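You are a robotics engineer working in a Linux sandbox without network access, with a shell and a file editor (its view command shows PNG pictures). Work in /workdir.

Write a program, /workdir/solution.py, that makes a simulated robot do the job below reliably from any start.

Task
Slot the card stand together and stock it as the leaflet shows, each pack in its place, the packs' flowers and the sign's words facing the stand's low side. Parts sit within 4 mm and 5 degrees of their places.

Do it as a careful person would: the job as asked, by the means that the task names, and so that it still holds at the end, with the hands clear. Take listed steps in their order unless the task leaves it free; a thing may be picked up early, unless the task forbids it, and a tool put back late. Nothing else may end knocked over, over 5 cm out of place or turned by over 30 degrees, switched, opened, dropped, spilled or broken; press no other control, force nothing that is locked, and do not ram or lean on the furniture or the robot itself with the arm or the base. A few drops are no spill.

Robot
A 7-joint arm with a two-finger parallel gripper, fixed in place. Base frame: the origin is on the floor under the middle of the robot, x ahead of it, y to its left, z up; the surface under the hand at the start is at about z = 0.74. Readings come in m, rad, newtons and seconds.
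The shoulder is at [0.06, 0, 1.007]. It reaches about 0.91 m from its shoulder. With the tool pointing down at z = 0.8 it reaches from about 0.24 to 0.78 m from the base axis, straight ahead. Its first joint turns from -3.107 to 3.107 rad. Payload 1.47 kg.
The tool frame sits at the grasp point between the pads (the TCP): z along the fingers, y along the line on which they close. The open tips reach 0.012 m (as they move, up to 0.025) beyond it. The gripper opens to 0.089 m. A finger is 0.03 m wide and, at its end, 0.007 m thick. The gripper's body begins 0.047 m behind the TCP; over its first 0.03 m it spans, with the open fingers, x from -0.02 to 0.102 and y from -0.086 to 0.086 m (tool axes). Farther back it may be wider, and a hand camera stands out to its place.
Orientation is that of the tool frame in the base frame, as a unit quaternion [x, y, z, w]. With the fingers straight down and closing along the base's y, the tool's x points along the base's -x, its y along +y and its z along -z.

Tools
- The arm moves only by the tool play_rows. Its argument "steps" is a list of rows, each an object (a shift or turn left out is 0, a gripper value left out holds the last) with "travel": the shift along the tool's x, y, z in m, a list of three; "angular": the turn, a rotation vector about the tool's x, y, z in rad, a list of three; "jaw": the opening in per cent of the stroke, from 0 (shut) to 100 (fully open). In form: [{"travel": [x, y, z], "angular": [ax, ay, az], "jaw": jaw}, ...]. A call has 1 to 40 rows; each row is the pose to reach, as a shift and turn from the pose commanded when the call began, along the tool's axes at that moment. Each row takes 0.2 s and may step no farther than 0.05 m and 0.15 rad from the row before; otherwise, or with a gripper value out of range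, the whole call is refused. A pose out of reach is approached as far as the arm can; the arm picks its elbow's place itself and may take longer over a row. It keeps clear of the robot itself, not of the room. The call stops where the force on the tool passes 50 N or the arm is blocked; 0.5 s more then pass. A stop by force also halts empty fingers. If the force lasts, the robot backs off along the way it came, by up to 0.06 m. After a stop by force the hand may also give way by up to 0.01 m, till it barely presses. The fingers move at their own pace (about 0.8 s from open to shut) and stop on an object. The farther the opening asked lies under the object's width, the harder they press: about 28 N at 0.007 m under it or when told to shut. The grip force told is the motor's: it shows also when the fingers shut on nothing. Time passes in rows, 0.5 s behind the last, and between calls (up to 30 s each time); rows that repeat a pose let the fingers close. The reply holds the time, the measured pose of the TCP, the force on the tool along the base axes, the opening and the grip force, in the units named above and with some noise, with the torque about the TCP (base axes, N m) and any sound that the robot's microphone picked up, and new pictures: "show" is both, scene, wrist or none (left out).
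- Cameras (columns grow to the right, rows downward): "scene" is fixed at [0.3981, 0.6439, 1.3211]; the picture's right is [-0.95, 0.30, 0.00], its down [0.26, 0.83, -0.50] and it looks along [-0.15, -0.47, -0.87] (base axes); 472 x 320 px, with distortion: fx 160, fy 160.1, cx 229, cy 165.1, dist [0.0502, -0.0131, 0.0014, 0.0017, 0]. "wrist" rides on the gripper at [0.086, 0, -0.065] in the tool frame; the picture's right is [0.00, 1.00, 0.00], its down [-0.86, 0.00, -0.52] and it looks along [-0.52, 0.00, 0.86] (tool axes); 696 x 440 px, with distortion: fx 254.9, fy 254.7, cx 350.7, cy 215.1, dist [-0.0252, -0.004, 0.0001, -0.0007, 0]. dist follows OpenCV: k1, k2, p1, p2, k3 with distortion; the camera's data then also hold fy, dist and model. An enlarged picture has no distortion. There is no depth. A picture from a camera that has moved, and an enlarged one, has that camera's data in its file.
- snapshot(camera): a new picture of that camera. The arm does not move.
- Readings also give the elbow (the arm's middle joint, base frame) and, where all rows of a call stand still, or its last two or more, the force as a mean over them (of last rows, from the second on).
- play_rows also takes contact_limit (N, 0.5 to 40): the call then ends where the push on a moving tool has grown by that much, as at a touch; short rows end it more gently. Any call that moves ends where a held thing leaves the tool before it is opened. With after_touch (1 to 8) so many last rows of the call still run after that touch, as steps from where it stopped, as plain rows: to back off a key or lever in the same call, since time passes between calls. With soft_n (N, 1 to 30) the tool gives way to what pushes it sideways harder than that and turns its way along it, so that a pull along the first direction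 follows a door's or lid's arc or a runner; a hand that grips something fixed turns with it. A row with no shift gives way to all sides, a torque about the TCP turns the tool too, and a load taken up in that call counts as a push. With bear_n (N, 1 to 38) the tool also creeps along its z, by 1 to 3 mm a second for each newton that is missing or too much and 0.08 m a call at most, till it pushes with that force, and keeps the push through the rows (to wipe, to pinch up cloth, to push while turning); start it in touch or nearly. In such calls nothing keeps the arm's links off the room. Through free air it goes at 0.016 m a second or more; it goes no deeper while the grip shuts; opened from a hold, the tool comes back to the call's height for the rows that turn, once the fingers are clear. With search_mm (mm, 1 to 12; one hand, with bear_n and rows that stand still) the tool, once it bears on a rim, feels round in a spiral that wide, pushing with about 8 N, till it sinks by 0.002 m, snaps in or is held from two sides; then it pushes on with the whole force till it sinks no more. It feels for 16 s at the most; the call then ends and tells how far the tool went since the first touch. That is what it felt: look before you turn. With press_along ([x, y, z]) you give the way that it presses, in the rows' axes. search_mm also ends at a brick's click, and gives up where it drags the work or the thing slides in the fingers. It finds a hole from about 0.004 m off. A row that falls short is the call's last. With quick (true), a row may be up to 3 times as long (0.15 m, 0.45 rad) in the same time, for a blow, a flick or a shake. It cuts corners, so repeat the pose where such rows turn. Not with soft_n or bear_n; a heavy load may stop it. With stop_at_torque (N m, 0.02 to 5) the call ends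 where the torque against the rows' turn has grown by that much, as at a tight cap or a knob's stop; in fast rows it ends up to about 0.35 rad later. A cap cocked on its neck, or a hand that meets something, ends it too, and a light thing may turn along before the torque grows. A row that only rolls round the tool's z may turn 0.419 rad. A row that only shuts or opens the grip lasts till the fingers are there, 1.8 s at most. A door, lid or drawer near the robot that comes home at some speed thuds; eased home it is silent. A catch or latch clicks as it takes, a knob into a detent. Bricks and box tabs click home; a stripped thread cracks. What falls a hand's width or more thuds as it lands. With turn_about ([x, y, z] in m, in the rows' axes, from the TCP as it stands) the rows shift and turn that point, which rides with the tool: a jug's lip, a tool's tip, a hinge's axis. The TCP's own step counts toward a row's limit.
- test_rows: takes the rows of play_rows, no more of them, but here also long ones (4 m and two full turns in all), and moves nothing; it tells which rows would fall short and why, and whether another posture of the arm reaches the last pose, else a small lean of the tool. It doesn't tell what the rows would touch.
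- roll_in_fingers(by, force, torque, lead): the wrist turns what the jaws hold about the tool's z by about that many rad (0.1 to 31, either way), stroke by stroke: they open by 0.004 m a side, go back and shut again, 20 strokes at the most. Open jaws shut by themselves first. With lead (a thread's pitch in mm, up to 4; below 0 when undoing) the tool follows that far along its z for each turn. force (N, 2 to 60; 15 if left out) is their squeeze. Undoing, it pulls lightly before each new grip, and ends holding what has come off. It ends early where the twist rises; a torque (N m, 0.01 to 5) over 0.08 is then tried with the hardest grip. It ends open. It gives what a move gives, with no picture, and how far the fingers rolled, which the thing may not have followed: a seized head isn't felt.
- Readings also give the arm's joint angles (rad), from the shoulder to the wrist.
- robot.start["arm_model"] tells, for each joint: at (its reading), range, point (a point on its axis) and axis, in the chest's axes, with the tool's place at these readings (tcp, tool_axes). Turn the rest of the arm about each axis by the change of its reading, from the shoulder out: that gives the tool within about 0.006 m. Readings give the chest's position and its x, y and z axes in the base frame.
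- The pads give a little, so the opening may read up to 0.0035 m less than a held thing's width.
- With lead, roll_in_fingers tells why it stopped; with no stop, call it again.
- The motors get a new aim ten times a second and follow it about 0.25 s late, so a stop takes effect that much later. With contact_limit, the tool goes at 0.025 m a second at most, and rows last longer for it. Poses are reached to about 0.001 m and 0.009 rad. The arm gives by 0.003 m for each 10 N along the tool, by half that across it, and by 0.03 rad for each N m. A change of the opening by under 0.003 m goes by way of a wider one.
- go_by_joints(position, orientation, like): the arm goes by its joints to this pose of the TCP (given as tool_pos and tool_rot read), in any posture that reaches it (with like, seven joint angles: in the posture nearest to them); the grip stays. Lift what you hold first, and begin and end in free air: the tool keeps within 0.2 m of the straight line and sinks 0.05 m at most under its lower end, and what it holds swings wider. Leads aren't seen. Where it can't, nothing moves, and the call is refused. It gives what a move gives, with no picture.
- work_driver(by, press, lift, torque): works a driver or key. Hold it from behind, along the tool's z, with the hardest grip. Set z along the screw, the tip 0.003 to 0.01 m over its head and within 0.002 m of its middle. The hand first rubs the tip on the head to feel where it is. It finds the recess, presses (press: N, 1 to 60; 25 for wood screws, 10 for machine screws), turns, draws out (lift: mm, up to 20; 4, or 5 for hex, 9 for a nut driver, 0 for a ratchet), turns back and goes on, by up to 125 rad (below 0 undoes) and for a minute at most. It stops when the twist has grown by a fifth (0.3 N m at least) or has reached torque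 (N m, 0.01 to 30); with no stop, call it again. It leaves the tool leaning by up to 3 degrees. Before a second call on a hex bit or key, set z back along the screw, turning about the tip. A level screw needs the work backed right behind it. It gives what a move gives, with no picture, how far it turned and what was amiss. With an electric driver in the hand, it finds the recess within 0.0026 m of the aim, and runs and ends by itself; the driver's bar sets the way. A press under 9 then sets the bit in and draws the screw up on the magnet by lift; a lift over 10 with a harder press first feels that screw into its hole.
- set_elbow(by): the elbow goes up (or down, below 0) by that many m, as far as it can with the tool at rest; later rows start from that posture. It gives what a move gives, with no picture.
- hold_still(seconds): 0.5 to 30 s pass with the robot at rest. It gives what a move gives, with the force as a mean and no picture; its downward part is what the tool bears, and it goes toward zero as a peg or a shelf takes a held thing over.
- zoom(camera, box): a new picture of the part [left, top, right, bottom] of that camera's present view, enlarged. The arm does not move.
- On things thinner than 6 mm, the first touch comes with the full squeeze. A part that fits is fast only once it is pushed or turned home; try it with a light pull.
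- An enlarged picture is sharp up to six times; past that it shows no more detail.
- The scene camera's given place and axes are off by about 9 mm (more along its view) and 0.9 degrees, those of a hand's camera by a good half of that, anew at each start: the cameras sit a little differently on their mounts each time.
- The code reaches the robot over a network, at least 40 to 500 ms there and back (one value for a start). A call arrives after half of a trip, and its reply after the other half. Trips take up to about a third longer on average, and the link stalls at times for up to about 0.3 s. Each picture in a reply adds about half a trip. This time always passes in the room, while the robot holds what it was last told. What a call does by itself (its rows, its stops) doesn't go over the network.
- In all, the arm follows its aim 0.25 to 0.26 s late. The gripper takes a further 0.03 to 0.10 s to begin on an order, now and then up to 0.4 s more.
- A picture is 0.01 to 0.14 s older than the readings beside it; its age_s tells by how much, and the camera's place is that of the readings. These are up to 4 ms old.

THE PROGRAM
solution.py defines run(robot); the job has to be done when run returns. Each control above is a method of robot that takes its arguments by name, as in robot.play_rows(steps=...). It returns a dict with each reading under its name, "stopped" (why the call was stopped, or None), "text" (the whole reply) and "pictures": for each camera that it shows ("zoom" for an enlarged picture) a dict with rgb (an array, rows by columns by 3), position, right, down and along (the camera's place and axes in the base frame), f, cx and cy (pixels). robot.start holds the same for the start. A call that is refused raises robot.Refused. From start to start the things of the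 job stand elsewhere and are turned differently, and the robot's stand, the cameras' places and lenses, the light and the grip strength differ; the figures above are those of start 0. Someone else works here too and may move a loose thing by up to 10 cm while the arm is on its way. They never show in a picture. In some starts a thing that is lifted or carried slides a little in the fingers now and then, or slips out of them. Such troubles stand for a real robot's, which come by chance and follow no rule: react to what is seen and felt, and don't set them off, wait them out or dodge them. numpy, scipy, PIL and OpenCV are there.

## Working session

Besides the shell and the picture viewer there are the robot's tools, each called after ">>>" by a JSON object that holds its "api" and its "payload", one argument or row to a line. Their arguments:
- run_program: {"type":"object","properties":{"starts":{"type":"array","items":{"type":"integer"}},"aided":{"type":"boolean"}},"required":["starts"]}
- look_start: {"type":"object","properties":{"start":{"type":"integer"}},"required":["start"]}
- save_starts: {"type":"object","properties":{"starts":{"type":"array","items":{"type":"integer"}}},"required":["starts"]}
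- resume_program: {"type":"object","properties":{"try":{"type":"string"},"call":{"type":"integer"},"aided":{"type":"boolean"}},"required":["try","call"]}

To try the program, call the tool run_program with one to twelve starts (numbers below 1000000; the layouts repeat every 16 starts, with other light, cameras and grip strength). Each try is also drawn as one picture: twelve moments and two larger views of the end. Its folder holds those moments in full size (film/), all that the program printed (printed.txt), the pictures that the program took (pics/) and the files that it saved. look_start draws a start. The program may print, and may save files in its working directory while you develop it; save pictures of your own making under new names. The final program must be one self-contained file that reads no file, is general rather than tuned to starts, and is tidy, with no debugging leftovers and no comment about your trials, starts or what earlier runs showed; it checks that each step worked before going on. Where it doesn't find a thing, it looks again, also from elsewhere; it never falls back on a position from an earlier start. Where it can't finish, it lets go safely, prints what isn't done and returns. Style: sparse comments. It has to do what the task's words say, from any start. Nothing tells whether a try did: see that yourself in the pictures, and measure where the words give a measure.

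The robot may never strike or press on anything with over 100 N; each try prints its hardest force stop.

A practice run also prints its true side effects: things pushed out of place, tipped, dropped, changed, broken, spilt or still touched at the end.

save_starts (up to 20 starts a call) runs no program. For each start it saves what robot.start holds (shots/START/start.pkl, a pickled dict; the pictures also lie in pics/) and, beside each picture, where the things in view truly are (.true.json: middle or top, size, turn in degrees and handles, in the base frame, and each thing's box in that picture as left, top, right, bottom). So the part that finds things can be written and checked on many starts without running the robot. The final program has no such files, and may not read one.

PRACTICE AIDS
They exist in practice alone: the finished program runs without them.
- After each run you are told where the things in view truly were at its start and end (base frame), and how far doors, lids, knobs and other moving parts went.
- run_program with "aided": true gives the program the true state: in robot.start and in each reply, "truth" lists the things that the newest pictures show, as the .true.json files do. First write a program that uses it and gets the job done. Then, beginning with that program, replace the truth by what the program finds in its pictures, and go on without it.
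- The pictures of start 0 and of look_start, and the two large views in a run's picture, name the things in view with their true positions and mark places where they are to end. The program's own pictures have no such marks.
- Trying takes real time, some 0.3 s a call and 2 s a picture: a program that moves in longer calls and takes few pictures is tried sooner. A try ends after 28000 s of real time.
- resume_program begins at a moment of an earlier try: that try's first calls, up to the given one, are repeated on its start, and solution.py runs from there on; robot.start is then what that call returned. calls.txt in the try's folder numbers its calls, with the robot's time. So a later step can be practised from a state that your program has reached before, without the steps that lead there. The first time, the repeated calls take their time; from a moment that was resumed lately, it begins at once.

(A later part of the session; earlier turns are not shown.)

View /tmp/m.png

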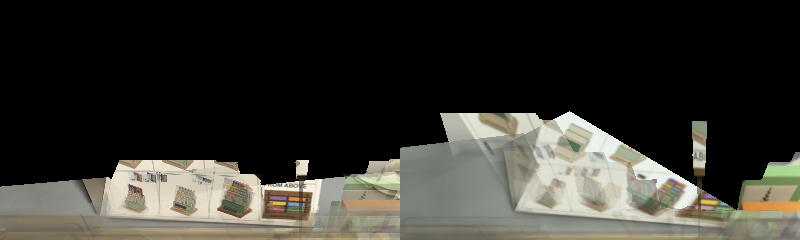

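```bash
cd /workdir && ls . src dev runs && wc -l src/* && cat dev/build.sh && cat src/a_geom.py src/c_arm.py
```

```text
.:
d0
dev
pics
runs
shots
solution.py
src
start0

dev:
build.sh
cal0.py
clr.py
ed.py
gs.py
lay.py
lg.sh
lib0.py
load.py
meas.py
mont.py
pics.py
plan_test.py
rep.sh
replay_survey.py
slip.py
t.py
tail_debug.py
tail_exp.py
tail_stand.py
tail_stat.py
tail_survey.py

runs:
002_start1
003_start0
004_start0
005_start0
006_start0
007_start10
007_start4
007_start6
008_start0
009_start0
010_start0
010_start10
010_start6
011_start0
011_start10
011_start3
011_start6
012_start0
012_start10
012_start3
012_start6
013_start10
013_start16
013_start17
013_start18
013_start19
013_start20
013_start21
013_start3
014_start0
015_start0
015_start16
015_start4
015_start6
016_start16
016_start6
017_start16
018_start16

src:
a_geom.py
b_vision.py
c_arm.py
d_plan.py
e_scene.py
f_grasp.py
g_job.py
  304 src/a_geom.py
  419 src/b_vision.py
  181 src/c_arm.py
   85 src/d_plan.py
  266 src/e_scene.py
  149 src/f_grasp.py
  465 src/g_job.py
 1869 total
#!/bin/bash
cd /workdir
if [ "$1" = final ]; then cat src/[a-z]_*.py | grep -v '#dbg$' > solution.py
else cat src/[a-z]_*.py dev/tail_debug.py > solution.py; [ -n "$1" ] && echo "$1" >> solution.py; fi
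python3 -c "exec(open('/workdir/solution.py').read())"
"""Slots the card stand together and stocks it, in the leaflet's order.

Parts are found and measured by fitting their edge models to hand camera pictures.
Lengths are in mm. Stand axes: x from the low side to the back, y to the left, z up.
"""
from copy import copy
from dataclasses import dataclass, replace
from functools import lru_cache
from itertools import islice, product

import cv2
import numpy as np
from scipy.optimize import least_squares, linear_sum_assignment
from scipy.spatial.transform import Rotation

X, Y, Z = np.eye(3)


# ---------------------------------------------------------------- poses

def pose(at=(0, 0, 0), turn=(0, 0, 0)):
    T = np.eye(4)
    T[:3, :3] = cv2.Rodrigues(np.array(turn, float))[0]
    T[:3, 3] = at
    return T


def frame(at, x, y, z):
    return pose(at, Rotation.from_matrix(np.column_stack([x, y, z])).as_rotvec())


def inverse(T):
    return np.linalg.inv(T)


def apply(T, points):
    return points @ T[:3, :3].T + T[:3, 3]


def turn_of(T):
    return Rotation.from_matrix(T[:3, :3]).as_rotvec()


def yaw_of(T):
    return np.arctan2(T[1, 0] - T[0, 1], T[0, 0] + T[1, 1])


def shifted(T, by):
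    return pose(by) @ T


def norm(v):
    return np.linalg.norm(v, axis=-1)


def unit(v):
    return v / np.maximum(norm(v), 1e-9)[..., None]


def wrap(angle):
    return (angle + np.pi) % (2 * np.pi) - np.pi


def apart(A, B):
    return norm(A[:3, 3] - B[:3, 3]), norm(turn_of(inverse(A) @ B))


def angle_between(a, b):
    return np.arccos(np.clip(a @ b, -1, 1))


def turning(a, b):
    """The shortest turn that takes one direction to the other."""
    axis = np.cross(a, b)
    return pose(turn=unit(axis if norm(axis) > 1e-6 else np.cross(a, (1, 1e-3, 0))) * angle_between(a, b))


def between(A, B, share):
    way = inverse(A) @ B
    return A @ pose(way[:3, 3] * share, turn_of(way) * share)


HALF_TURN = pose(turn=np.pi * Z)
FLIPS = [pose(), HALF_TURN, pose(turn=np.pi * X), pose(turn=np.pi * Y)]


# ---------------------------------------------------------------- the kit

class Shape:
    """A flat part: an outline with holes, drawn in two axes and extruded along the third."""

    GRID, MARGIN = 4, 30

    def __init__(self, name, axes, span, outline, holes=(), symmetric=True):
        self.name, self.symmetric, self.span = name, symmetric, span
        self.basis = np.array([{'x': X, 'y': Y, 'z': Z}[a] for a in axes])
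        self.loops = [np.array(outline, float)] + [np.array(h[::-1], float) for h in holes]
        self.low = np.append(self.loops[0].min(0), span[0])
        self.high = np.append(self.loops[0].max(0), span[1])
        self.corners = np.array([[*p, s] for p in outline for s in span]) @ self.basis
        self.middle = (self.low + self.high) / 2 @ self.basis
        self.size = (self.high - self.low) @ self.basis
        self.radius = norm(self.size) / 2
        self._make_distance_map()
        self._make_edge_points()

    def _make_distance_map(self):
        self.origin = self.low[:2] - self.MARGIN
        columns, rows = ((self.high[:2] + self.MARGIN - self.origin) * self.GRID).astype(int)
        solid = np.zeros((rows, columns), np.uint8)
        cv2.fillPoly(solid, [np.round((p - self.origin) * self.GRID).astype(np.int32)
                             for p in self.loops], 1)
        self.map = (cv2.distanceTransform(1 - solid, cv2.DIST_L2, 5)
                    - cv2.distanceTransform(solid, cv2.DIST_L2, 5) + solid) / self.GRID
        balance = np.argwhere(solid).mean(0)[::-1] / self.GRID + self.origin
        self.centroid = np.append(balance, np.mean(self.span)) @ self.basis

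    def _make_edge_points(self):
        edges = []
        for loop in self.loops:
            ring = np.column_stack([loop, np.zeros(len(loop))])
            ahead = np.roll(ring, -1, 0)
            outward = np.cross(unit(ahead - ring), Z)
            for a, b, n, before in zip(ring, ahead, outward, np.roll(outward, 1, 0)):
                for level, face in zip(self.span, (-Z, Z)):
                    edges.append((a + level * Z, b + level * Z, n, face, loop is self.loops[0]))
                if np.cross(before, n)[2] > 0:
                    edges.append((a + self.span[0] * Z, a + self.span[1] * Z, before, n,
                                  loop is self.loops[0]))
        self.long_edges = np.array([e[:2] for e in edges if norm(e[1] - e[0]) > 25]) @ self.basis
        rows = []
        for a, b, first, second, outer in edges:
            length = norm(b - a)
            count = int(np.ceil(min(length / 1.2, 3 + length / 5)))
            for s in (np.arange(count) + 0.5) / count:
                rows.append([*(a + s * (b - a)), *unit(b - a), *first, *second, outer])
        rows = np.array(rows)
        self.points, self.tangents, self.first, self.second = (
            rows[:, i:i + 3] @ self.basis for i in (0, 3, 6, 9))
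        self.outer = rows[:, 12] > 0

    def _planar_distance(self, q):
        cell = np.rint((q[..., :2] - self.origin) * self.GRID).astype(int)
        rows, columns = self.map.shape
        return self.map[cell[..., 1].clip(0, rows - 1), cell[..., 0].clip(0, columns - 1)]

    def distance(self, points):
        q = points @ self.basis.T
        a = self._planar_distance(q)
        b = np.maximum(self.span[0] - q[..., 2], q[..., 2] - self.span[1])
        return np.where((a > 0) & (b > 0), np.hypot(a, b), np.maximum(a, b))

    def hides(self, points, eye):
        q = points @ self.basis.T
        way = eye @ self.basis.T - q + 1e-9
        a, b = (self.low + 0.15 - q) / way, (self.high - 0.15 - q) / way
        enter = np.maximum(np.minimum(a, b).max(1), 0)
        leave = np.minimum(np.maximum(a, b).min(1), 1)
        hit = enter < leave
        s = enter[hit, None] + (leave - enter)[hit, None] * np.linspace(0, 1, 24)
        inside = self._planar_distance(q[hit, None] + s[..., None] * way[hit, None]) < -0.1
        hit[hit] = inside.any(1)
        return hit


def rectangle(width, height, x=0.0, y=0.0):
    return [(x + i * width / 2, y + j * height / 2) for i, j in ((-1, -1), (1, -1), (1, 1), (-1, 1))]


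def mirrored(half):
    return half + [(-a, b) for a, b in half[::-1]]


def crest(right, left, top, bevel):
    return [(right, top - bevel), (right - bevel, top), (left + bevel, top), (left, top - bevel)]


def slab(length, width, top, bottom=0, x=0, y=0):
    return Shape('fixture', 'xyz', (bottom, top), rectangle(length, width, x, y))


def side_outline():
    line = [(-52, 0), (52, 0)] + crest(52, 41.25, 102, 1.5) + [(41.25, 88)]
    for middle, step, slot in ((26, 102, 58), (0, 72, 28), (-26, 42, 28)):
        tread = crest(middle + 10.75, middle - 10.75, step, 1.5)
        tab = [(middle + 5, step)] + crest(middle + 5, middle - 5, step + 33, 2) + [(middle - 5, step)]
        line += [(middle + 10.75, step - 14)] + tread[:2] + tab + tread[2:] + [(middle - 10.75, slot)]
    return line + [(-41.25, 28)] + crest(-41.25, -52, 42, 1.5)


def panel_outline(height):
    notch = [(77.65, 0), (80.15, 2.5), (80.15, 10), (86.85, 10), (86.85, 2.5), (89.35, 0)]
    return mirrored(notch + [(100, 0), (100, height - 5), (95, height)])


FOOT = Shape('foot', 'xyz', (0, 16), rectangle(146, 210, -9),
             [rectangle(105, 7, 0, 83.5), rectangle(105, 7, 0, -83.5), rectangle(5, 133, -69)],
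             symmetric=False)
SIDE = Shape('side', 'xzy', (-3, 3), side_outline(), symmetric=False)
SHELF = Shape('shelf', 'xyz', (0, 9), rectangle(20.6, 196),
              [rectangle(11, 7, 0, y) for y in (-83.5, 0, 83.5)])
TALL_PANEL = Shape('tall panel', 'yzx', (-2, 2), panel_outline(91))
LOW_PANEL = Shape('low panel', 'yzx', (-2, 2), panel_outline(61))
DIVIDER = Shape('divider', 'xzy', (-3, 3),
                mirrored([(3.5, 0), (5, 1.5), (5, 9), (9.5, 9), (9.5, 54), (5.5, 58)]))
PACK = Shape('pack', 'yzx', (-9, 9), rectangle(74, 105, 0, 52.5), symmetric=False)
SIGN = Shape('sign', 'yzx', (-2, 2), mirrored([(66, 0), (66, 42), (63, 45)]), symmetric=False)

PANEL_RACK = [slab(38, 16, 18, y=y) for y in (-50, 50)]
RACKS = {PACK: [slab(55, 95, 15)], TALL_PANEL: PANEL_RACK, SIDE: [slab(124, 46, 18.5)],
         SHELF: [slab(46, 10, 6, y=y) for y in (-50, 50)], LOW_PANEL: PANEL_RACK,
         SIGN: [slab(24, 148, 13)], DIVIDER: [slab(28, 45, 11)]}


@dataclass(eq=False)
class Body:
    shape: Shape
    pose: np.ndarray
    colour: str = ''
    support: float = 0.0
    riders: tuple = ()

    @property
    def middle(self):
        return apply(self.pose, self.shape.middle)

    @property
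    def corners(self):
        return apply(self.pose, self.shape.corners)

    @property
    def points(self):
        return apply(self.pose, self.shape.points)

    def distance(self, points):
        return self.shape.distance(apply(inverse(self.pose), points))

    @property
    def twins(self):
        """Its models that are turned over and yet look the same."""
        return [self.flipped(flip) for flip in FLIPS[:4 if self.shape is SHELF else 1 + self.shape.symmetric]]

    def flipped(self, flip):
        return replace(self, pose=self.pose @ pose(self.shape.middle) @ flip @ pose(-self.shape.middle))


def in_sight(points, eye, bodies):
    seen = np.ones(len(points), bool)
    for body in bodies:
        if seen.any():
            back = inverse(body.pose)
            seen[seen] = ~body.shape.hides(apply(back, points[seen]), apply(back, eye))
    return seen


# ---------------------------------------------------------------- the hand

FULL_GAP = 88.9
CAMERA = frame((86, 0, -65), Y, (-0.856, 0, -0.517), (-0.517, 0, 0.856))
CLEAR_RAY = unit(np.array([-0.28, 0, 0.96]))
FINGER_BLOCKS = [((-12, 12), (0, 6.5), (-3, 0)), ((-15.5, 15.5), (0, 6.5), (-39, -3)),
                 ((-8, 8), (6, 13), (-39, -7)), ((-13, 13), (2, 17), (-50, -39)),
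                 ((-13, 13), (2, 26), (-70, -53)), ((-8, 8), (4, 38), (-70, -57)),
                 ((-8, 8), (38, 51), (-75, -60))]
BODY_BLOCKS = [((-25, 25), (-48, 48), (-80, -47)), ((-37, 37), (-48, 48), (-160, -80)),
               ((-66, -36), (-16, 16), (-120, -78)), ((70, 108), (-22, 22), (-98, -62))]
WRIST_BLOCK = ((-48, 48), (-48, 48), (-300, -160))
PAD = np.array([(x, 0, z) for x in np.arange(-15, 16) for z in np.arange(-30, 1) if abs(x) <= 12 - z], float)


def tip_reach(gap):
    return np.sqrt(55 ** 2 - (gap / 2 - 9) ** 2) - 29.5


def block_points(block, spacing):
    axes = [np.linspace(a, b, int((b - a) / spacing) + 2) for a, b in block]
    points = np.stack(np.meshgrid(*axes), -1).reshape(-1, 3)
    return points[((points == points.min(0)) | (points == points.max(0))).any(1)]


def finger_blocks(gap, spacing):
    return [(block_points(block, spacing) + (0, gap / 2, tip_reach(gap))) * (1, side, 1)
            for block in FINGER_BLOCKS for side in (1, -1)]


@lru_cache(maxsize=64)
def hand_points(gap):
    return np.vstack(finger_blocks(gap, 4) + [block_points(b, 7) for b in BODY_BLOCKS]
                     + [block_points(WRIST_BLOCK, 14)])


def hand_at(at, camera_side, lean):
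    """Tool pose that points down, leaning away from the camera's side by so many degrees."""
    c, s = np.cos(np.radians(lean)), np.sin(np.radians(lean))
    x, z = camera_side * c + Z * s, camera_side * s - Z * c
    return frame(at, x, np.cross(z, x), z)


def heading(angle):
    return np.array([np.cos(angle), np.sin(angle), 0.0])


def viewpoint(target, camera_side, lean, distance):
    return hand_at(target, camera_side, lean) @ pose(-CAMERA[:3, 3] - distance * CLEAR_RAY)


# ---------------------------------------------------------------- the arm

class Setback(Exception):
    """A step did not work out."""


class Kinematics:
    def __init__(self, start):
        model, chest = start['arm_model'], np.array(start['chest position'])
        self.rest = np.array(model['at'])
        self.axes = unit(np.array(model['axis']))
        self.points = (np.array(model['point']) + chest) * 1000
        self.tool = frame((np.array(model['tcp']) + chest) * 1000, *model['tool_axes'])
        self.low, self.high = np.array(model['range']).T + [[0.04], [-0.04]]
        self.low[1] = -0.9  # keeps the elbow off the robot's body
        self.shoulder = self.points[0]

    def bearing(self, point):
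        return np.arctan2(*(point - self.shoulder)[1::-1])

    def swing(self, T):
        """How far the camera's side is turned from pointing away from the robot."""
        return wrap(np.arctan2(T[1, 0] + T[0, 1], T[0, 0] - T[1, 1]) - self.bearing(T[:3, 3]))

    def _forward(self, joints):
        T, axes, points = np.eye(4), [], []
        for axis, point, angle in zip(self.axes, self.points, joints - self.rest):
            axes.append(T[:3, :3] @ axis)
            points.append(apply(T, point))
            link = pose(turn=axis * angle)
            link[:3, 3] = point - link[:3, :3] @ point
            T = T @ link
        T = T @ self.tool
        return T, np.vstack([np.cross(axes, T[:3, 3] - points).T / 300, np.transpose(axes)])

    def solve(self, T, bent_back=False):
        """Joint angles with the elbow up that reach the pose, or None."""
        joints = np.array([self.bearing(T[:3, 3]), 0.3, 0, 1.8, 0, 1.0, -self.swing(T)])
        ease, low = np.array([1, 1, 0.3, 1, 1, 1, 1]), self.low.copy()
        if bent_back:
            joints[5] = -0.6
        else:
            low[5] = 0.3
        for _ in range(70):
            reached, slopes = self._forward(joints)
            error = np.r_[(T - reached)[:3, 3] / 300, turn_of(T @ inverse(reached))]
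            if norm(error) < 1e-3:
                return joints
            slopes = slopes * ease
            step = ease * (slopes.T @ np.linalg.solve(slopes @ slopes.T + 2e-3 * np.eye(6), error))
            joints = np.clip(joints + step / max(1, 2 * norm(step)), low, self.high)
        return None

    def posture(self, T):
        joints = self.solve(T)
        return self.solve(T, bent_back=True) if joints is None else joints

    def reaches(self, *poses):
        return all(self.posture(T) is not None for T in poses)

    def reaches_easily(self, *poses):
        return all(self.solve(T) is not None for T in poses)


class Arm:
    def __init__(self, robot):
        self.robot, self.reply = robot, robot.start
        self.kinematics = Kinematics(robot.start)
        self.lens = Lens()
        self.camera = robot.start['pictures']['wrist']
        self.biases = []
        self._view_of(self.camera)
        self.aim = self.pose

    def _read_pose(self):
        return pose(np.array(self.reply['tool_pos']) * 1000,
                    Rotation.from_quat(self.reply['tool_rot']).as_rotvec())

    @property
    def pose(self):
        """The tool's pose, reckoned like the places of the hand camera."""
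        read, bias = self._read_pose(), np.mean(self.biases[-12:], axis=0)
        T = pose(turn=bias[3:]) @ read
        T[:3, 3] = read[:3, 3] + bias[:3]
        return T

    @property
    def gap(self):
        return self.reply['finger_gap'] * 1000

    def _view_of(self, picture):
        view, read = View(picture, self.gap, self.lens), self._read_pose()
        self.biases.append(np.r_[(view.tool - read)[:3, 3], turn_of(view.tool @ inverse(read))])
        return view

    def picture(self, points=None, margin=8.0):
        """An enlarged picture that takes in as many of the points as the camera does."""
        size = np.array(self.camera['rgb'].shape[1::-1])
        low, high = np.zeros(2), size
        if points is not None:
            q = apply(inverse(self.pose @ CAMERA @ self.lens.pose), points)
            depth = np.maximum(q[:, 2:], 30)
            pixels = (self.camera['cx'], self.camera['cy']) + self.camera['f'] * q[:, :2] / depth
            rim = margin * self.camera['f'] / depth
            low, high = (pixels - rim).min(0).clip(0, size), (pixels + rim).max(0).clip(0, size)
            half = np.maximum(high - low, size / 6) / 2
            middle = ((low + high) / 2).clip(half, size - half)
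            low, high = middle - half, middle + half
        reply = self.robot.zoom(camera='wrist', box=[int(v) for v in (*low, *high)])
        return self._view_of(reply['pictures']['zoom'])

    def _note_aim(self, aim):
        """The joints move in steps, so single readings scatter round the commanded pose."""
        distance, angle = apart(aim, self.pose)
        self.aim = between(aim, self.pose, 0.3 if distance < 4 and angle < 0.02 else 1.0)

    def move(self, *waypoints, pace=40.0, gap=None, limit=None, rest=2):
        """Passes through the poses at so many mm a row; tells whether it got to the end."""
        path = [self.aim]
        for goal in waypoints:
            count = int(max(np.divide(apart(path[-1], goal), (pace, 0.13)))) + 1
            path += [between(path[-1], goal, k / count) for k in range(1, count + 1)]
        path += path[-1:] * rest
        jaw = {} if gap is None else {'jaw': float(np.clip(100 * gap / FULL_GAP, 0, 100))}
        options = {} if limit is None else {'contact_limit': limit}
        while len(path) > 1:
            back, rows = inverse(path[0]), []
            for T in path[1:41]:
                rows.append({'travel': ((back @ T)[:3, 3] / 1000).tolist(),
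                             'angular': turn_of(back @ T).tolist(), **jaw})
                if norm(rows[-1]['angular']) > 2.9:
                    break
            self.reply = self.robot.play_rows(steps=rows, **options)
            if self.reply['stopped'] or np.dot(apart(self.pose, path[len(rows)]), (1, 100)) > 12:
                passed = [between(a, b, k / 8) for a, b in zip(path, path[1:]) for k in range(9)]
                self._note_aim(min(passed, key=lambda T: np.dot(apart(T, self.pose), (1, 100))))
                return False
            path = path[len(rows):]
        self._note_aim(path[0])
        return True

    def set_gap(self, gap):
        self.move(gap=gap, rest=2)

    def is_contorted(self):
        joints = self.kinematics.solve(self.aim)
        return joints is None or (abs(joints - self.reply['joint angles']) > [0.7] * 4 + [1.3] * 3).any()

    def take_posture(self, goal):
        joints = self.kinematics.posture(goal)
        if joints is None:
            return False
        try:
            self.reply = self.robot.go_by_joints(
                position=(goal[:3, 3] / 1000).tolist(), like=joints.tolist(),
                orientation=Rotation.from_matrix(goal[:3, :3]).as_quat().tolist())
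        except self.robot.Refused:
            return False
        self._note_aim(goal)
        return not self.reply['stopped']

    def arc_to(self, end, up):
        """Poses round the robot that keep the wrist in its range and this tool axis near upright."""
        k, begin = self.kinematics, self.aim
        tilts = [Rotation.align_vectors(T[:3, :3] @ up, Z)[0].as_rotvec() for T in (begin, end)]
        upright, last_upright = (pose(turn=-tilt) @ T for tilt, T in zip(tilts, (begin, end)))
        wrist = self.reply['joint angles'][6]
        round_base = wrap(k.bearing(end[:3, 3]) - k.bearing(begin[:3, 3]))
        spin = round_base + k.swing(end) + wrist - wrap(k.swing(begin) + wrist)
        spin += wrap(yaw_of(last_upright @ inverse(upright)) - spin)
        first = begin[:3, 3] - k.shoulder
        last = apply(pose(turn=-round_base * Z), end[:3, 3] - k.shoulder)
        count = int(max(apart(begin, end)[0] / 36, abs(spin) / 0.24)) + 1
        poses = []
        for s in np.linspace(0, 1, count + 1):
            T = pose(turn=(1 - s) * tilts[0] + s * tilts[1]) @ pose(turn=s * spin * Z) @ upright
            T[:3, 3] = k.shoulder + apply(pose(turn=s * round_base * Z), first + s * (last - first))
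            poses.append(T)
        return poses
```

```bash
cd /workdir && cat src/g_job.py
```

```text
# ---------------------------------------------------------------- the job

WIDE_BERTH = 110
MOST_MOVES = 14
NUDGES = ((0, 0), (0, 0), (0.7, 0), (-0.7, 0), (0, 0.8), (0, -0.8))


class Job:
    def __init__(self, robot):
        self.arm = Arm(robot)
        self.kinematics = self.arm.kinematics
        self.steps = leaflet()
        self.scene = self.planner = None
        self.held = self.hold = self.watch = None

    # ---- moving about

    def move(self, *waypoints, **how):
        arm = self.arm
        arrived = arm.move(*waypoints, **how)
        if self.held:
            self.held.pose = arm.pose @ inverse(self.hold.tool)
            if arm.gap < max(self.hold.width / 2, self.hold.width - 4) or 'left the tool' in str(arm.reply['stopped']):
                self.held = None
                raise Setback('it slipped out of the fingers')
        return arrived

    def bulk(self, tool, gap, sag):
        """Points of the hand and of what it holds, the latter as if it had slid down a little."""
        points = apply(tool, hand_points(round(max(self.arm.gap, gap or 0)))[::9])
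        if not self.held:
            return points
        return np.vstack([points, apply(tool @ inverse(self.hold.tool), self.held.shape.points[::3]) - sag * Z])

    def raised(self, tool, margin):
        return shifted(tool, max(0, self.scene.top + margin - self.bulk(tool, FULL_GAP, 0)[:, 2].min()) * Z)

    def route(self, goal, gap, berth, margin):
        path = self.arm.arc_to(goal, self.hold.tool[2, :3] if self.held and self.hold.grip else -Z)
        lifts = np.pad([max(0, margin + self.scene.lift_needed(self.bulk(T, gap, margin), berth)) for T in path], 1)
        heights = np.max([lifts[:-2], lifts[1:-1], lifts[2:]], axis=0) + [T[2, 3] for T in path]
        heights = np.minimum(np.maximum.accumulate(heights), np.maximum.accumulate(heights[::-1])[::-1])
        return [shifted(T, (height - T[2, 3]) * Z) for T, height in zip(path, heights)]

    def travel(self, goal, gap=None):
        """Goes to the goal, or as near above it as is clear of everything."""
        arm = self.arm
        for berth, margin in ((WIDE_BERTH, 20), (25, 20), (15, 12), (10, 6))[bool(self.held):]:
            path = self.route(goal, gap, berth, margin)
            if self.kinematics.reaches(*path[::2], path[-1]):
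                break
        if self.move(*path, gap=gap, rest=3):
            return
        if not (self.swing_over(goal) and self.move(path[-1], gap=gap, rest=3)):
            raise Setback(f"the arm did not get there ({arm.reply['stopped']})")

    def swing_over(self, goal):
        """Goes high above the goal by the joints, which also sets the elbow right."""
        above = self.raised(self.arm.aim, 70)
        self.move(above, rest=0)
        return self.arm.pose[2, 3] > above[2, 3] - 15 and self.arm.take_posture(self.raised(goal, 70))

    # ---- looking

    def look_at(self, target, camera_side, lean, distance, points=None):
        """A list with the view from there, empty if that is out of reach."""
        arm, goal = self.arm, viewpoint(target, camera_side, lean, distance)
        if not self.kinematics.reaches_easily(goal):
            return []
        if not self.held and (arm.is_contorted() or apart(arm.aim, goal)[1] > 0.7):
            self.swing_over(goal)
        self.travel(goal, None if self.held else FULL_GAP)
        return [arm.picture(points)]

    def glances(self, body, points, distance, turn=0.0):
        """Views of the body from one side after another, the most telling first."""
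        eyes = [body.middle + distance * (0.62 * heading(yaw_of(self.scene.foot.pose) + turn + k * np.pi / 4) + Z)
                for k in range(8)]
        rays = unit(np.array(eyes) - body.middle)
        sides = unit(np.cross(rays, Z))
        merits = ([self.scene.share_seen(body, eye) for eye in eyes]
                  + 0.3 * abs(rays @ body.pose[:3, :3] @ body.shape.basis[2]))
        for _ in eyes:
            facing = sides @ heading(self.kinematics.bearing(body.middle) + 0.9 * self.kinematics.swing(self.arm.aim))
            k = np.argmax(merits + 0.08 * abs(facing))
            merits[k] = -np.inf
            for view in self.look_at(eyes[k] - distance * Z, np.copysign(1, facing[k]) * sides[k], 10, distance, points):
                merits -= 0.4 * (sides @ sides[k]).clip(0)
                yield view

    def survey(self, swing=0.0):
        mat, views = self.scene.mat, []
        depth, length, _ = mat.shape.size
        box = block_points(((-depth / 2 - 20, depth / 2 + 20), (-170, 170), (0, 110)), 9999)
        stations = np.linspace(70 - length / 2, length / 2 - 70, int(length / 160))
        for lean, row in ((34, stations), (4, stations[::-1])):
            for y in row:
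                patch, side = mat.pose @ pose(y * Y), heading(yaw_of(mat.pose) + swing)
                looks = (self.look_at(patch[:3, 3], side, lean + ease * (19 - lean), 370, apply(patch, box))
                         for ease in (0, 0.5, 1))
                views += next(filter(None, looks), [])
        return views

    # ---- finding the kit

    def find_foot(self):
        arm, k = self.arm, self.kinematics
        first = k.bearing(arm.pose[:3, 3])
        for distance, turn in product((520, 430, 610), (0, -0.6, 0.6, -1.2, 1.2, -1.8, 1.8)):
            side = heading(first + turn)
            target = k.shoulder * (1, 1, 0) + distance * side + (TABLE + 8) * Z
            if not arm.take_posture(viewpoint(target, side, 22, 430)):
                continue
            arm.set_gap(FULL_GAP)
            views = [arm.picture()]
            field = EdgeField(views, pose(target, (first + turn) * Z), (280, 420))
            feet = [Body(FOOT, T) for T in field.candidates(FOOT, np.eye(4), 1, 4)]
            feet += [foot.flipped(HALF_TURN) for foot in feet]
            for foot in feet:
                search(foot, views, [], (6, 6, 12, 0.01, 0.01, 0.05))
                fit(foot, views, [], (9, 9, 15, 0.02, 0.02, 0.1), reaches=(4, 3, 2, 2))
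            feet = [f for f in feet if f.support > 0.8 and views[0].sees(f.corners, []).mean() > 0.5]
            if feet:
                return max(feet, key=lambda f: f.support)
        raise Setback('the foot was not found')

    def foot_in(self, view):
        foot = Body(FOOT, self.scene.foot.pose)
        search(foot, [view], [], (10, 10, 10, 0.01, 0.01, 0.02), count=1500)
        fit(foot, [view], [], (20, 20, 20, 0.04, 0.04, 0.1), reaches=(3, 2, 1, 1, 0.7, 0.5))
        return foot

    def study_foot(self):
        """Looks at the foot from all round, which tells its pose and the lens's errors."""
        foot, views = self.scene.foot, []
        bearing = self.kinematics.bearing(foot.middle)
        overview = self.look_at(foot.middle, heading(bearing), 16, 465)
        for swing, lean, distance in ((1.5, 0, 250), (1.4, 42, 320), (-1.5, 38, 310), (-2.5, 12, 260)):
            views += self.look_at(foot.middle, heading(bearing + swing), lean, distance,
                                  apply(foot.pose, FOOT.corners * 1.3))
        fits = {view: self.foot_in(view) for view in overview + views}
        views = [view for view, body in fits.items() if body.support > SURE]
        note('foot views', [round(b.support, 2) for b in fits.values()])  #dbg
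        if len(views) < 4 or not overview:
            raise Setback('the foot was not seen well enough')
        reconcile(self.arm.lens, foot, views, [fits[view].pose for view in views])
        self.scene.orient(foot, views, FLIPS[:2])
        if min(fit(replace(foot), [view], [], (1, 1, 1, 0.003, 0.003, 0.01)) for view in views) < SURE:
            raise Setback('the views of the foot disagree')
        self.scene.find_mat(overview[0], heading(bearing))
        return views

    def missing(self, shape):
        return sum(s.shape is shape for s in self.steps) - sum(b.shape is shape for b in self.scene.loose)

    def find_kit(self):
        lens = self.arm.lens
        self.scene = scene = Scene(self.find_foot())
        self.planner, foot = Planner(scene, self.kinematics), scene.foot
        views = self.study_foot()
        for swing in (0, 0.9):
            views += self.survey(swing)
            views += self.look_at(foot.middle, scene.mat.pose[:3, 0], 10, 300, apply(foot.pose, FOOT.corners * 1.5))
            again = self.foot_in(views[-1])
            if again.support < SURE or apart(again.pose, foot.pose)[0] > 2:
                raise Setback('the kit was moved meanwhile')
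            calibrate(lens, [foot], views, [scene.level + 3], (3, 2, 2, 1.5, 1, 1, 0.7))
            field = EdgeField(views, scene.mat.pose, scene.mat.shape.size[:2] / 2 + 60)
            for shape in RACK_RESTS:
                scene.find_racked(shape, self.missing(shape), field, views)
            if not any(map(self.missing, RACK_RESTS)):
                break
        for body in scene.loose:
            scene.refit(body, views)
        floors = [scene.level + 3] + [scene.rack_top(body.shape) for body in scene.loose]
        calibrate(lens, scene.things, views, floors, (1, 0.7, 0.5))
        foot.pose = pose(foot.pose[:3, 3], yaw_of(foot.pose) * Z)
        scene.add_fixtures()
        for body in scene.loose:
            if body.shape in (PACK, SIGN):
                scene.orient(body, views, FLIPS[:2])
        scene.name_packs(views)
        note('lens', lens.error * [1, 1, 1, 1e3, 1e3, 1e3, 1e3], show(foot.pose), show(inverse(foot.pose) @ scene.mat.pose), scene.mat.shape.size)  #dbg
        [note(' ', b.shape.name, b.colour, round(b.support, 2), show(inverse(foot.pose) @ b.pose)) for b in scene.loose]  #dbg

    # ---- finding one part

    def inspect(self, step):
        """Measures the step's part afresh; forgets it and says so if it is not there."""
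        scene, body, views = self.scene, step.part, []
        near_stand = gap_between(body, scene.foot) < np.inf and norm((body.middle - scene.foot.middle)[:2]) < 110
        points = np.vstack([body.corners - 8, body.corners + 8] + [scene.foot.corners] * int(near_stand))
        for view in islice(self.glances(body, points, 205, 0.3 * step.misses), 4):
            views.append(view)
            if near_stand:
                scene.track_stand(views)
            scene.measure(body, views, 3)
            note('  seen', round(body.support, 2), show(inverse(step.seat_on(scene.foot)) @ body.pose))  #dbg
            if body.support > 0.8 and step.is_seated(scene.foot):
                break
            if len(views) >= 3 - (body.pose[2, 2] > 0.999) and not 0.5 < body.support < 0.85:
                break
        if body.support > 0.5 and (body.shape in (PACK, SIGN) or not step.is_seated(scene.foot)):
            scene.orient(body, views, FLIPS)
        if body.support < SURE:
            scene.loose.remove(body)
            return False
        scene.settle(body)
        scene.name_packs(views)
        return True

    def rounds_of_views(self, step):
        if step.part:
            place = Body(PACK, pose((*step.part.middle[:2], self.scene.level - 20)))
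            box = apply(place.pose, block_points(((-150, 150), (-150, 150), (20, 120)), 9999))
            yield list(islice(self.glances(place, box, 330, 0.3 * step.misses), 5))
        for swing in (0, 1.2, -1.2):
            yield self.survey(swing + 0.1 * step.misses)

    def search_for(self, step):
        for views in self.rounds_of_views(step):
            for step.part in self.scene.find_strays(step.shape, views)[:3]:
                self.scene.loose.append(step.part)
                if self.inspect(step) and step.part.colour == step.colour:
                    return
        step.part = None
        step.misses += 3
        raise Setback('it was not found')

    # ---- handling one part

    def look_again(self, body, hold):
        arm, scene = self.arm, self.scene
        above = shifted(body.pose @ hold.tool, (body.shape.size[2] - hold.grip.tip[2] + 55) * Z)
        options = [T for T in (above @ pose(-50 * Y), above @ pose(50 * Y)) if self.kinematics.reaches_easily(T)]
        self.travel(max(options, key=lambda T: scene.share_seen(body, (T @ CAMERA)[:3, 3]), default=above),
                    hold.opening)
        before = body.pose
        fit(body, [arm.picture(body.corners, 15)], scene.bodies, (1, 1, 0.2, 0.003, 0.003, 0.02))
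        note('  look', round(body.support, 2), show(inverse(before) @ body.pose))  #dbg
        if body.support < SURE:
            body.pose = before
            raise Setback('it is not where it was')

    def close_up(self):
        return self.arm.picture(apply(self.held.pose, np.array(self.hold.grip.watched, float)), 0)

    def pick(self, body, hold):
        arm, scene, grasp = self.arm, self.scene, body.pose @ hold.tool
        clear = shifted(grasp, 45 * way_out(grasp))
        self.travel(clear, hold.opening)
        body.support = 0.0
        self.move(clear, grasp, pace=4.9, limit=5, rest=1)
        arrived = apart(arm.pose, grasp)[0] < 2.5
        if arrived:
            arm.set_gap(0)
        note('  gap', round(arm.gap, 1), hold.width, arm.reply['force'], show(inverse(grasp) @ arm.pose))  #dbg
        if not (arrived and -3.6 < arm.gap - hold.width < 1.5 and scene.is_as_known(arm.picture())):
            arm.set_gap(hold.opening)
            self.move(shifted(arm.aim, 45 * way_out(grasp)), pace=5, rest=0)
            raise Setback('the fingers did not close on it as planned')
        slid = inverse(grasp) @ arm.pose
        hold.tool = hold.tool @ pose(slid[:3, 3] * (1, 0, 1), turn_of(slid) * Y)
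        self.held, self.hold = body, hold
        scene.loose.remove(body)
        if hold.grip:
            view = self.close_up()
            seen = Body(body.shape, view.tool @ inverse(hold.tool))
            fit(seen, [view], scene.bodies, (1, 1, 1, 0.003, 0.003, 0.01), pivot=np.array(hold.grip.watched[0], float))
            self.watch = Watch(seen, view, scene.bodies, hold.grip.axis)
        if not self.move(shifted(arm.aim, 22 * way_out(grasp)), pace=5, rest=0):
            raise Setback('it did not come free')

    def align(self, step, views):
        """Measures the stand and how the part sits in the fingers."""
        scene, body, hold, axis = self.scene, self.held, self.hold, self.hold.grip.axis
        if self.watch.has_slid(self.close_up(), scene.bodies):
            raise Setback('it has slid in the fingers')
        seated = apply(step.seat_on(scene.foot), step.shape.corners)
        views.append(self.arm.picture(np.vstack([body.corners, seated, scene.foot.corners])))
        body.pose = views[-1].tool @ inverse(hold.tool)
        fit(body, views[-1:], scene.bodies, np.r_[0.3 + 0.2 * axis, 0.01 - 0.005 * axis],
            pivot=np.array(hold.grip.tip, float))
        note('  held', round(body.support, 2), show(hold.tool @ inverse(views[-1].tool) @ body.pose))  #dbg
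        hold.tool = inverse(body.pose) @ views[-1].tool
        if not scene.track_stand(views, [body]):
            raise Setback('the stand is not where it was')

    def insert(self, step):
        foot, views = self.scene.foot, []

        def tool(offset):
            return step.pose_at(foot, offset) @ self.hold.tool

        def height():
            return (inverse(step.seat_on(foot)) @ self.held.pose)[2, 3]

        self.travel(tool(step.way[0]))
        self.align(step, views)
        self.move(tool((*step.way[0][:2], height())), rest=0)
        if not self.move(*map(tool, step.way), pace=4, limit=5):
            raise Setback('it met something on its way in')
        for nudge in NUDGES:
            self.align(step, views)
            start = tool((*nudge, height() - 1))
            if step.halt and self.move(start, tool((*nudge, step.halt)), pace=1.5, limit=9):
                self.align(step, views)
                start = tool((*nudge, height() - 1))
            self.move(start, tool((*nudge, step.drop or -3)), pace=1.5, limit=9, rest=1)
            note('  down', show(inverse(step.seat_on(foot)) @ self.held.pose), self.arm.reply['force'], str(self.arm.reply['stopped'])[:18])  #dbg
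            if height() < step.drop + 2.2:
                return self.release(step.seat_on(foot), self.hold.grip.slack)
            views.clear()
            self.move(shifted(self.arm.aim, 5 * Z), pace=2)
        raise Setback('it does not go in')

    def release(self, at, *slacks):
        body, hold = self.held, self.hold
        body.pose, body.support, self.held = at, 0.0, None
        self.scene.loose.append(body)
        for slack in slacks:
            self.arm.set_gap(hold.width + slack)
        self.move(shifted(self.arm.aim, 36 * way_out(self.arm.aim)), pace=6, rest=0)

    def measure_in_hand(self):
        """Only a part that is wide between the pads shows the camera enough of itself."""
        body, hold = self.held, self.hold
        if hold.width > 8:
            view, axis = self.arm.picture(body.corners, 30), abs(hold.tool[:3, 1])
            seen, pads = Body(body.shape, view.tool @ inverse(hold.tool)), apply(hold.tool, 18 * Z)
            spread = np.r_[7 - 6.6 * axis, 0.005 + 0.12 * axis]
            search(seen, [view], self.scene.bodies, spread, pivot=pads, count=3000)
            fit(seen, [view], self.scene.bodies, spread, pivot=pads)
            note('  in hand', round(seen.support, 2), show(hold.tool @ inverse(view.tool) @ seen.pose))  #dbg
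            if seen.support > SURE:
                hold.tool = inverse(seen.pose) @ view.tool

    def set_down(self, step):
        spots = (self.planner.spot_for(step, self.hold, up) for up in RESTS[step.shape])
        spot = next((T for T in spots if T is not None), None)
        if spot is None:
            raise Setback('there is no room to set it down')
        note('  spot', show(inverse(self.scene.foot.pose) @ spot))  #dbg
        self.travel(spot @ self.hold.tool)
        self.measure_in_hand()
        above = shifted(spot, (self.held.corners[:, 2].min() - self.scene.level) * Z)
        self.move(above @ self.hold.tool, rest=0)
        self.move(shifted(spot, -3 * Z) @ self.hold.tool, pace=2.5, limit=6 if self.hold.width < 8 else 3, rest=1)
        note('  set', show(inverse(spot) @ self.held.pose), self.arm.reply['force'])  #dbg
        self.release(spot, 3.2, self.hold.opening - self.hold.width)

    # ---- the steps

    def advance(self, step):
        """Takes the step's part one move nearer to its seat, or tells that it is there."""
        scene = self.scene
        if step.part is None:
            step.part = min((b for b in scene.loose if (b.shape, b.colour) == (step.shape, step.colour)),
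                            key=lambda b: norm(b.middle - self.kinematics.shoulder), default=None)
        known = step.part in scene.loose and step.part.support > SURE
        if not known and not (step.part in scene.loose and self.inspect(step)):
            self.search_for(step)
        body = step.part
        if step.is_seated(scene.foot):
            body.pose = step.seat_on(scene.foot)
            scene.loose.remove(body)
            scene.placed.append(body)
            return True
        fitting = self.planner.fitting_hold(step, body)
        body.pose, hold = fitting or (body.pose, self.planner.turning_hold(step))
        if hold is None:
            body.support = 0.0
            raise Setback('the hand cannot get hold of it')
        note('  hold', bool(fitting), hold.width, hold.opening, show(hold.tool), 'lean', round(np.degrees(angle_between((body.pose @ hold.tool)[:3, 2], -Z))))  #dbg
        if fitting and known:
            self.look_again(body, hold)
        self.pick(body, hold)
        (self.insert if fitting else self.set_down)(step)
        return False

    def recover(self, step):
        scene, held = self.scene, [self.held] if self.held else []
        self.travel(self.arm.aim)
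        if not scene.track_stand([self.arm.picture(scene.foot.corners, 15)], held):
            self.move(self.raised(self.arm.aim, 40))
            side = heading(yaw_of(scene.mat.pose) + 0.2 * step.misses)
            views = [view for y in (-200, 0, 200) for view in self.look_at(apply(scene.mat.pose, y * Y), side, 16, 450)]
            if not scene.relocate(views, held):
                raise Setback('the stand was not found')
        if self.held:
            self.set_down(step)

    def complete(self, step):
        upset = False
        note(step.name, self.arm.reply['clock'], 'call', self.arm.robot.calls)  #dbg
        for moves in range(MOST_MOVES):
            if moves + step.misses > MOST_MOVES:
                break
            try:
                if upset:
                    self.recover(step)
                upset = False
                if self.advance(step):
                    return
            except Setback as setback:
                print(f'{step.name}: {setback}')
                step.misses, upset = step.misses + 1, True
        raise Setback(f'the {step.name} could not be put in its place')

    def set_up(self):
        for _ in range(3):
            try:
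                return self.find_kit()
            except Setback as setback:
                print(f'finding the kit: {setback}')
        raise Setback('the kit was not found')

    def review(self):
        """Looks at the whole stand; parts that are out of their seats count as loose again."""
        scene = self.scene
        whole = Body(PACK, scene.foot.pose @ pose(40 * Z))
        views = list(islice(self.glances(whole, np.vstack([b.corners for b in scene.stand]), 250), 4))
        if not scene.track_stand(views):
            scene.relocate(views)
        for body in list(scene.placed):
            seen = replace(body)
            scene.measure(seen, views, 1, body)
            note('review', body.shape.name, round(seen.support, 2), show(inverse(body.pose) @ seen.pose), scene.print_agrees(body, views) if body.shape in (PACK, SIGN) else '')  #dbg
            if seen.support < 0.5 or norm(seen.middle - body.middle) > 3.5:
                body.support = 0.0
                scene.placed.remove(body)
                scene.loose.append(body)

    def open_steps(self):
        return [step for step in self.steps if not self.scene or step.part not in self.scene.placed]

    def work(self):
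        self.set_up()
        for _ in range(2):
            for step in self.open_steps():
                self.complete(step)
            self.review()
            if not self.open_steps():
                return

    def leave(self):
        """Lowers what is still held until it rests, lets go and takes the hand clear."""
        if self.held:
            self.arm.move(shifted(self.arm.aim, -300 * Z), pace=4, limit=4)
            self.release(self.held.pose, 8)
        if self.scene:
            self.arm.move(self.raised(self.arm.aim, 80))


def run(robot):
    job = Job(robot)
    try:
        job.work()
    except (Setback, robot.Refused) as trouble:
        print(f'Stopped: {trouble}.')
    job.leave()
    undone = ', '.join(step.name for step in job.open_steps())
    print(f'Not done: {undone}.' if undone else 'The stand is built and stocked.')
```

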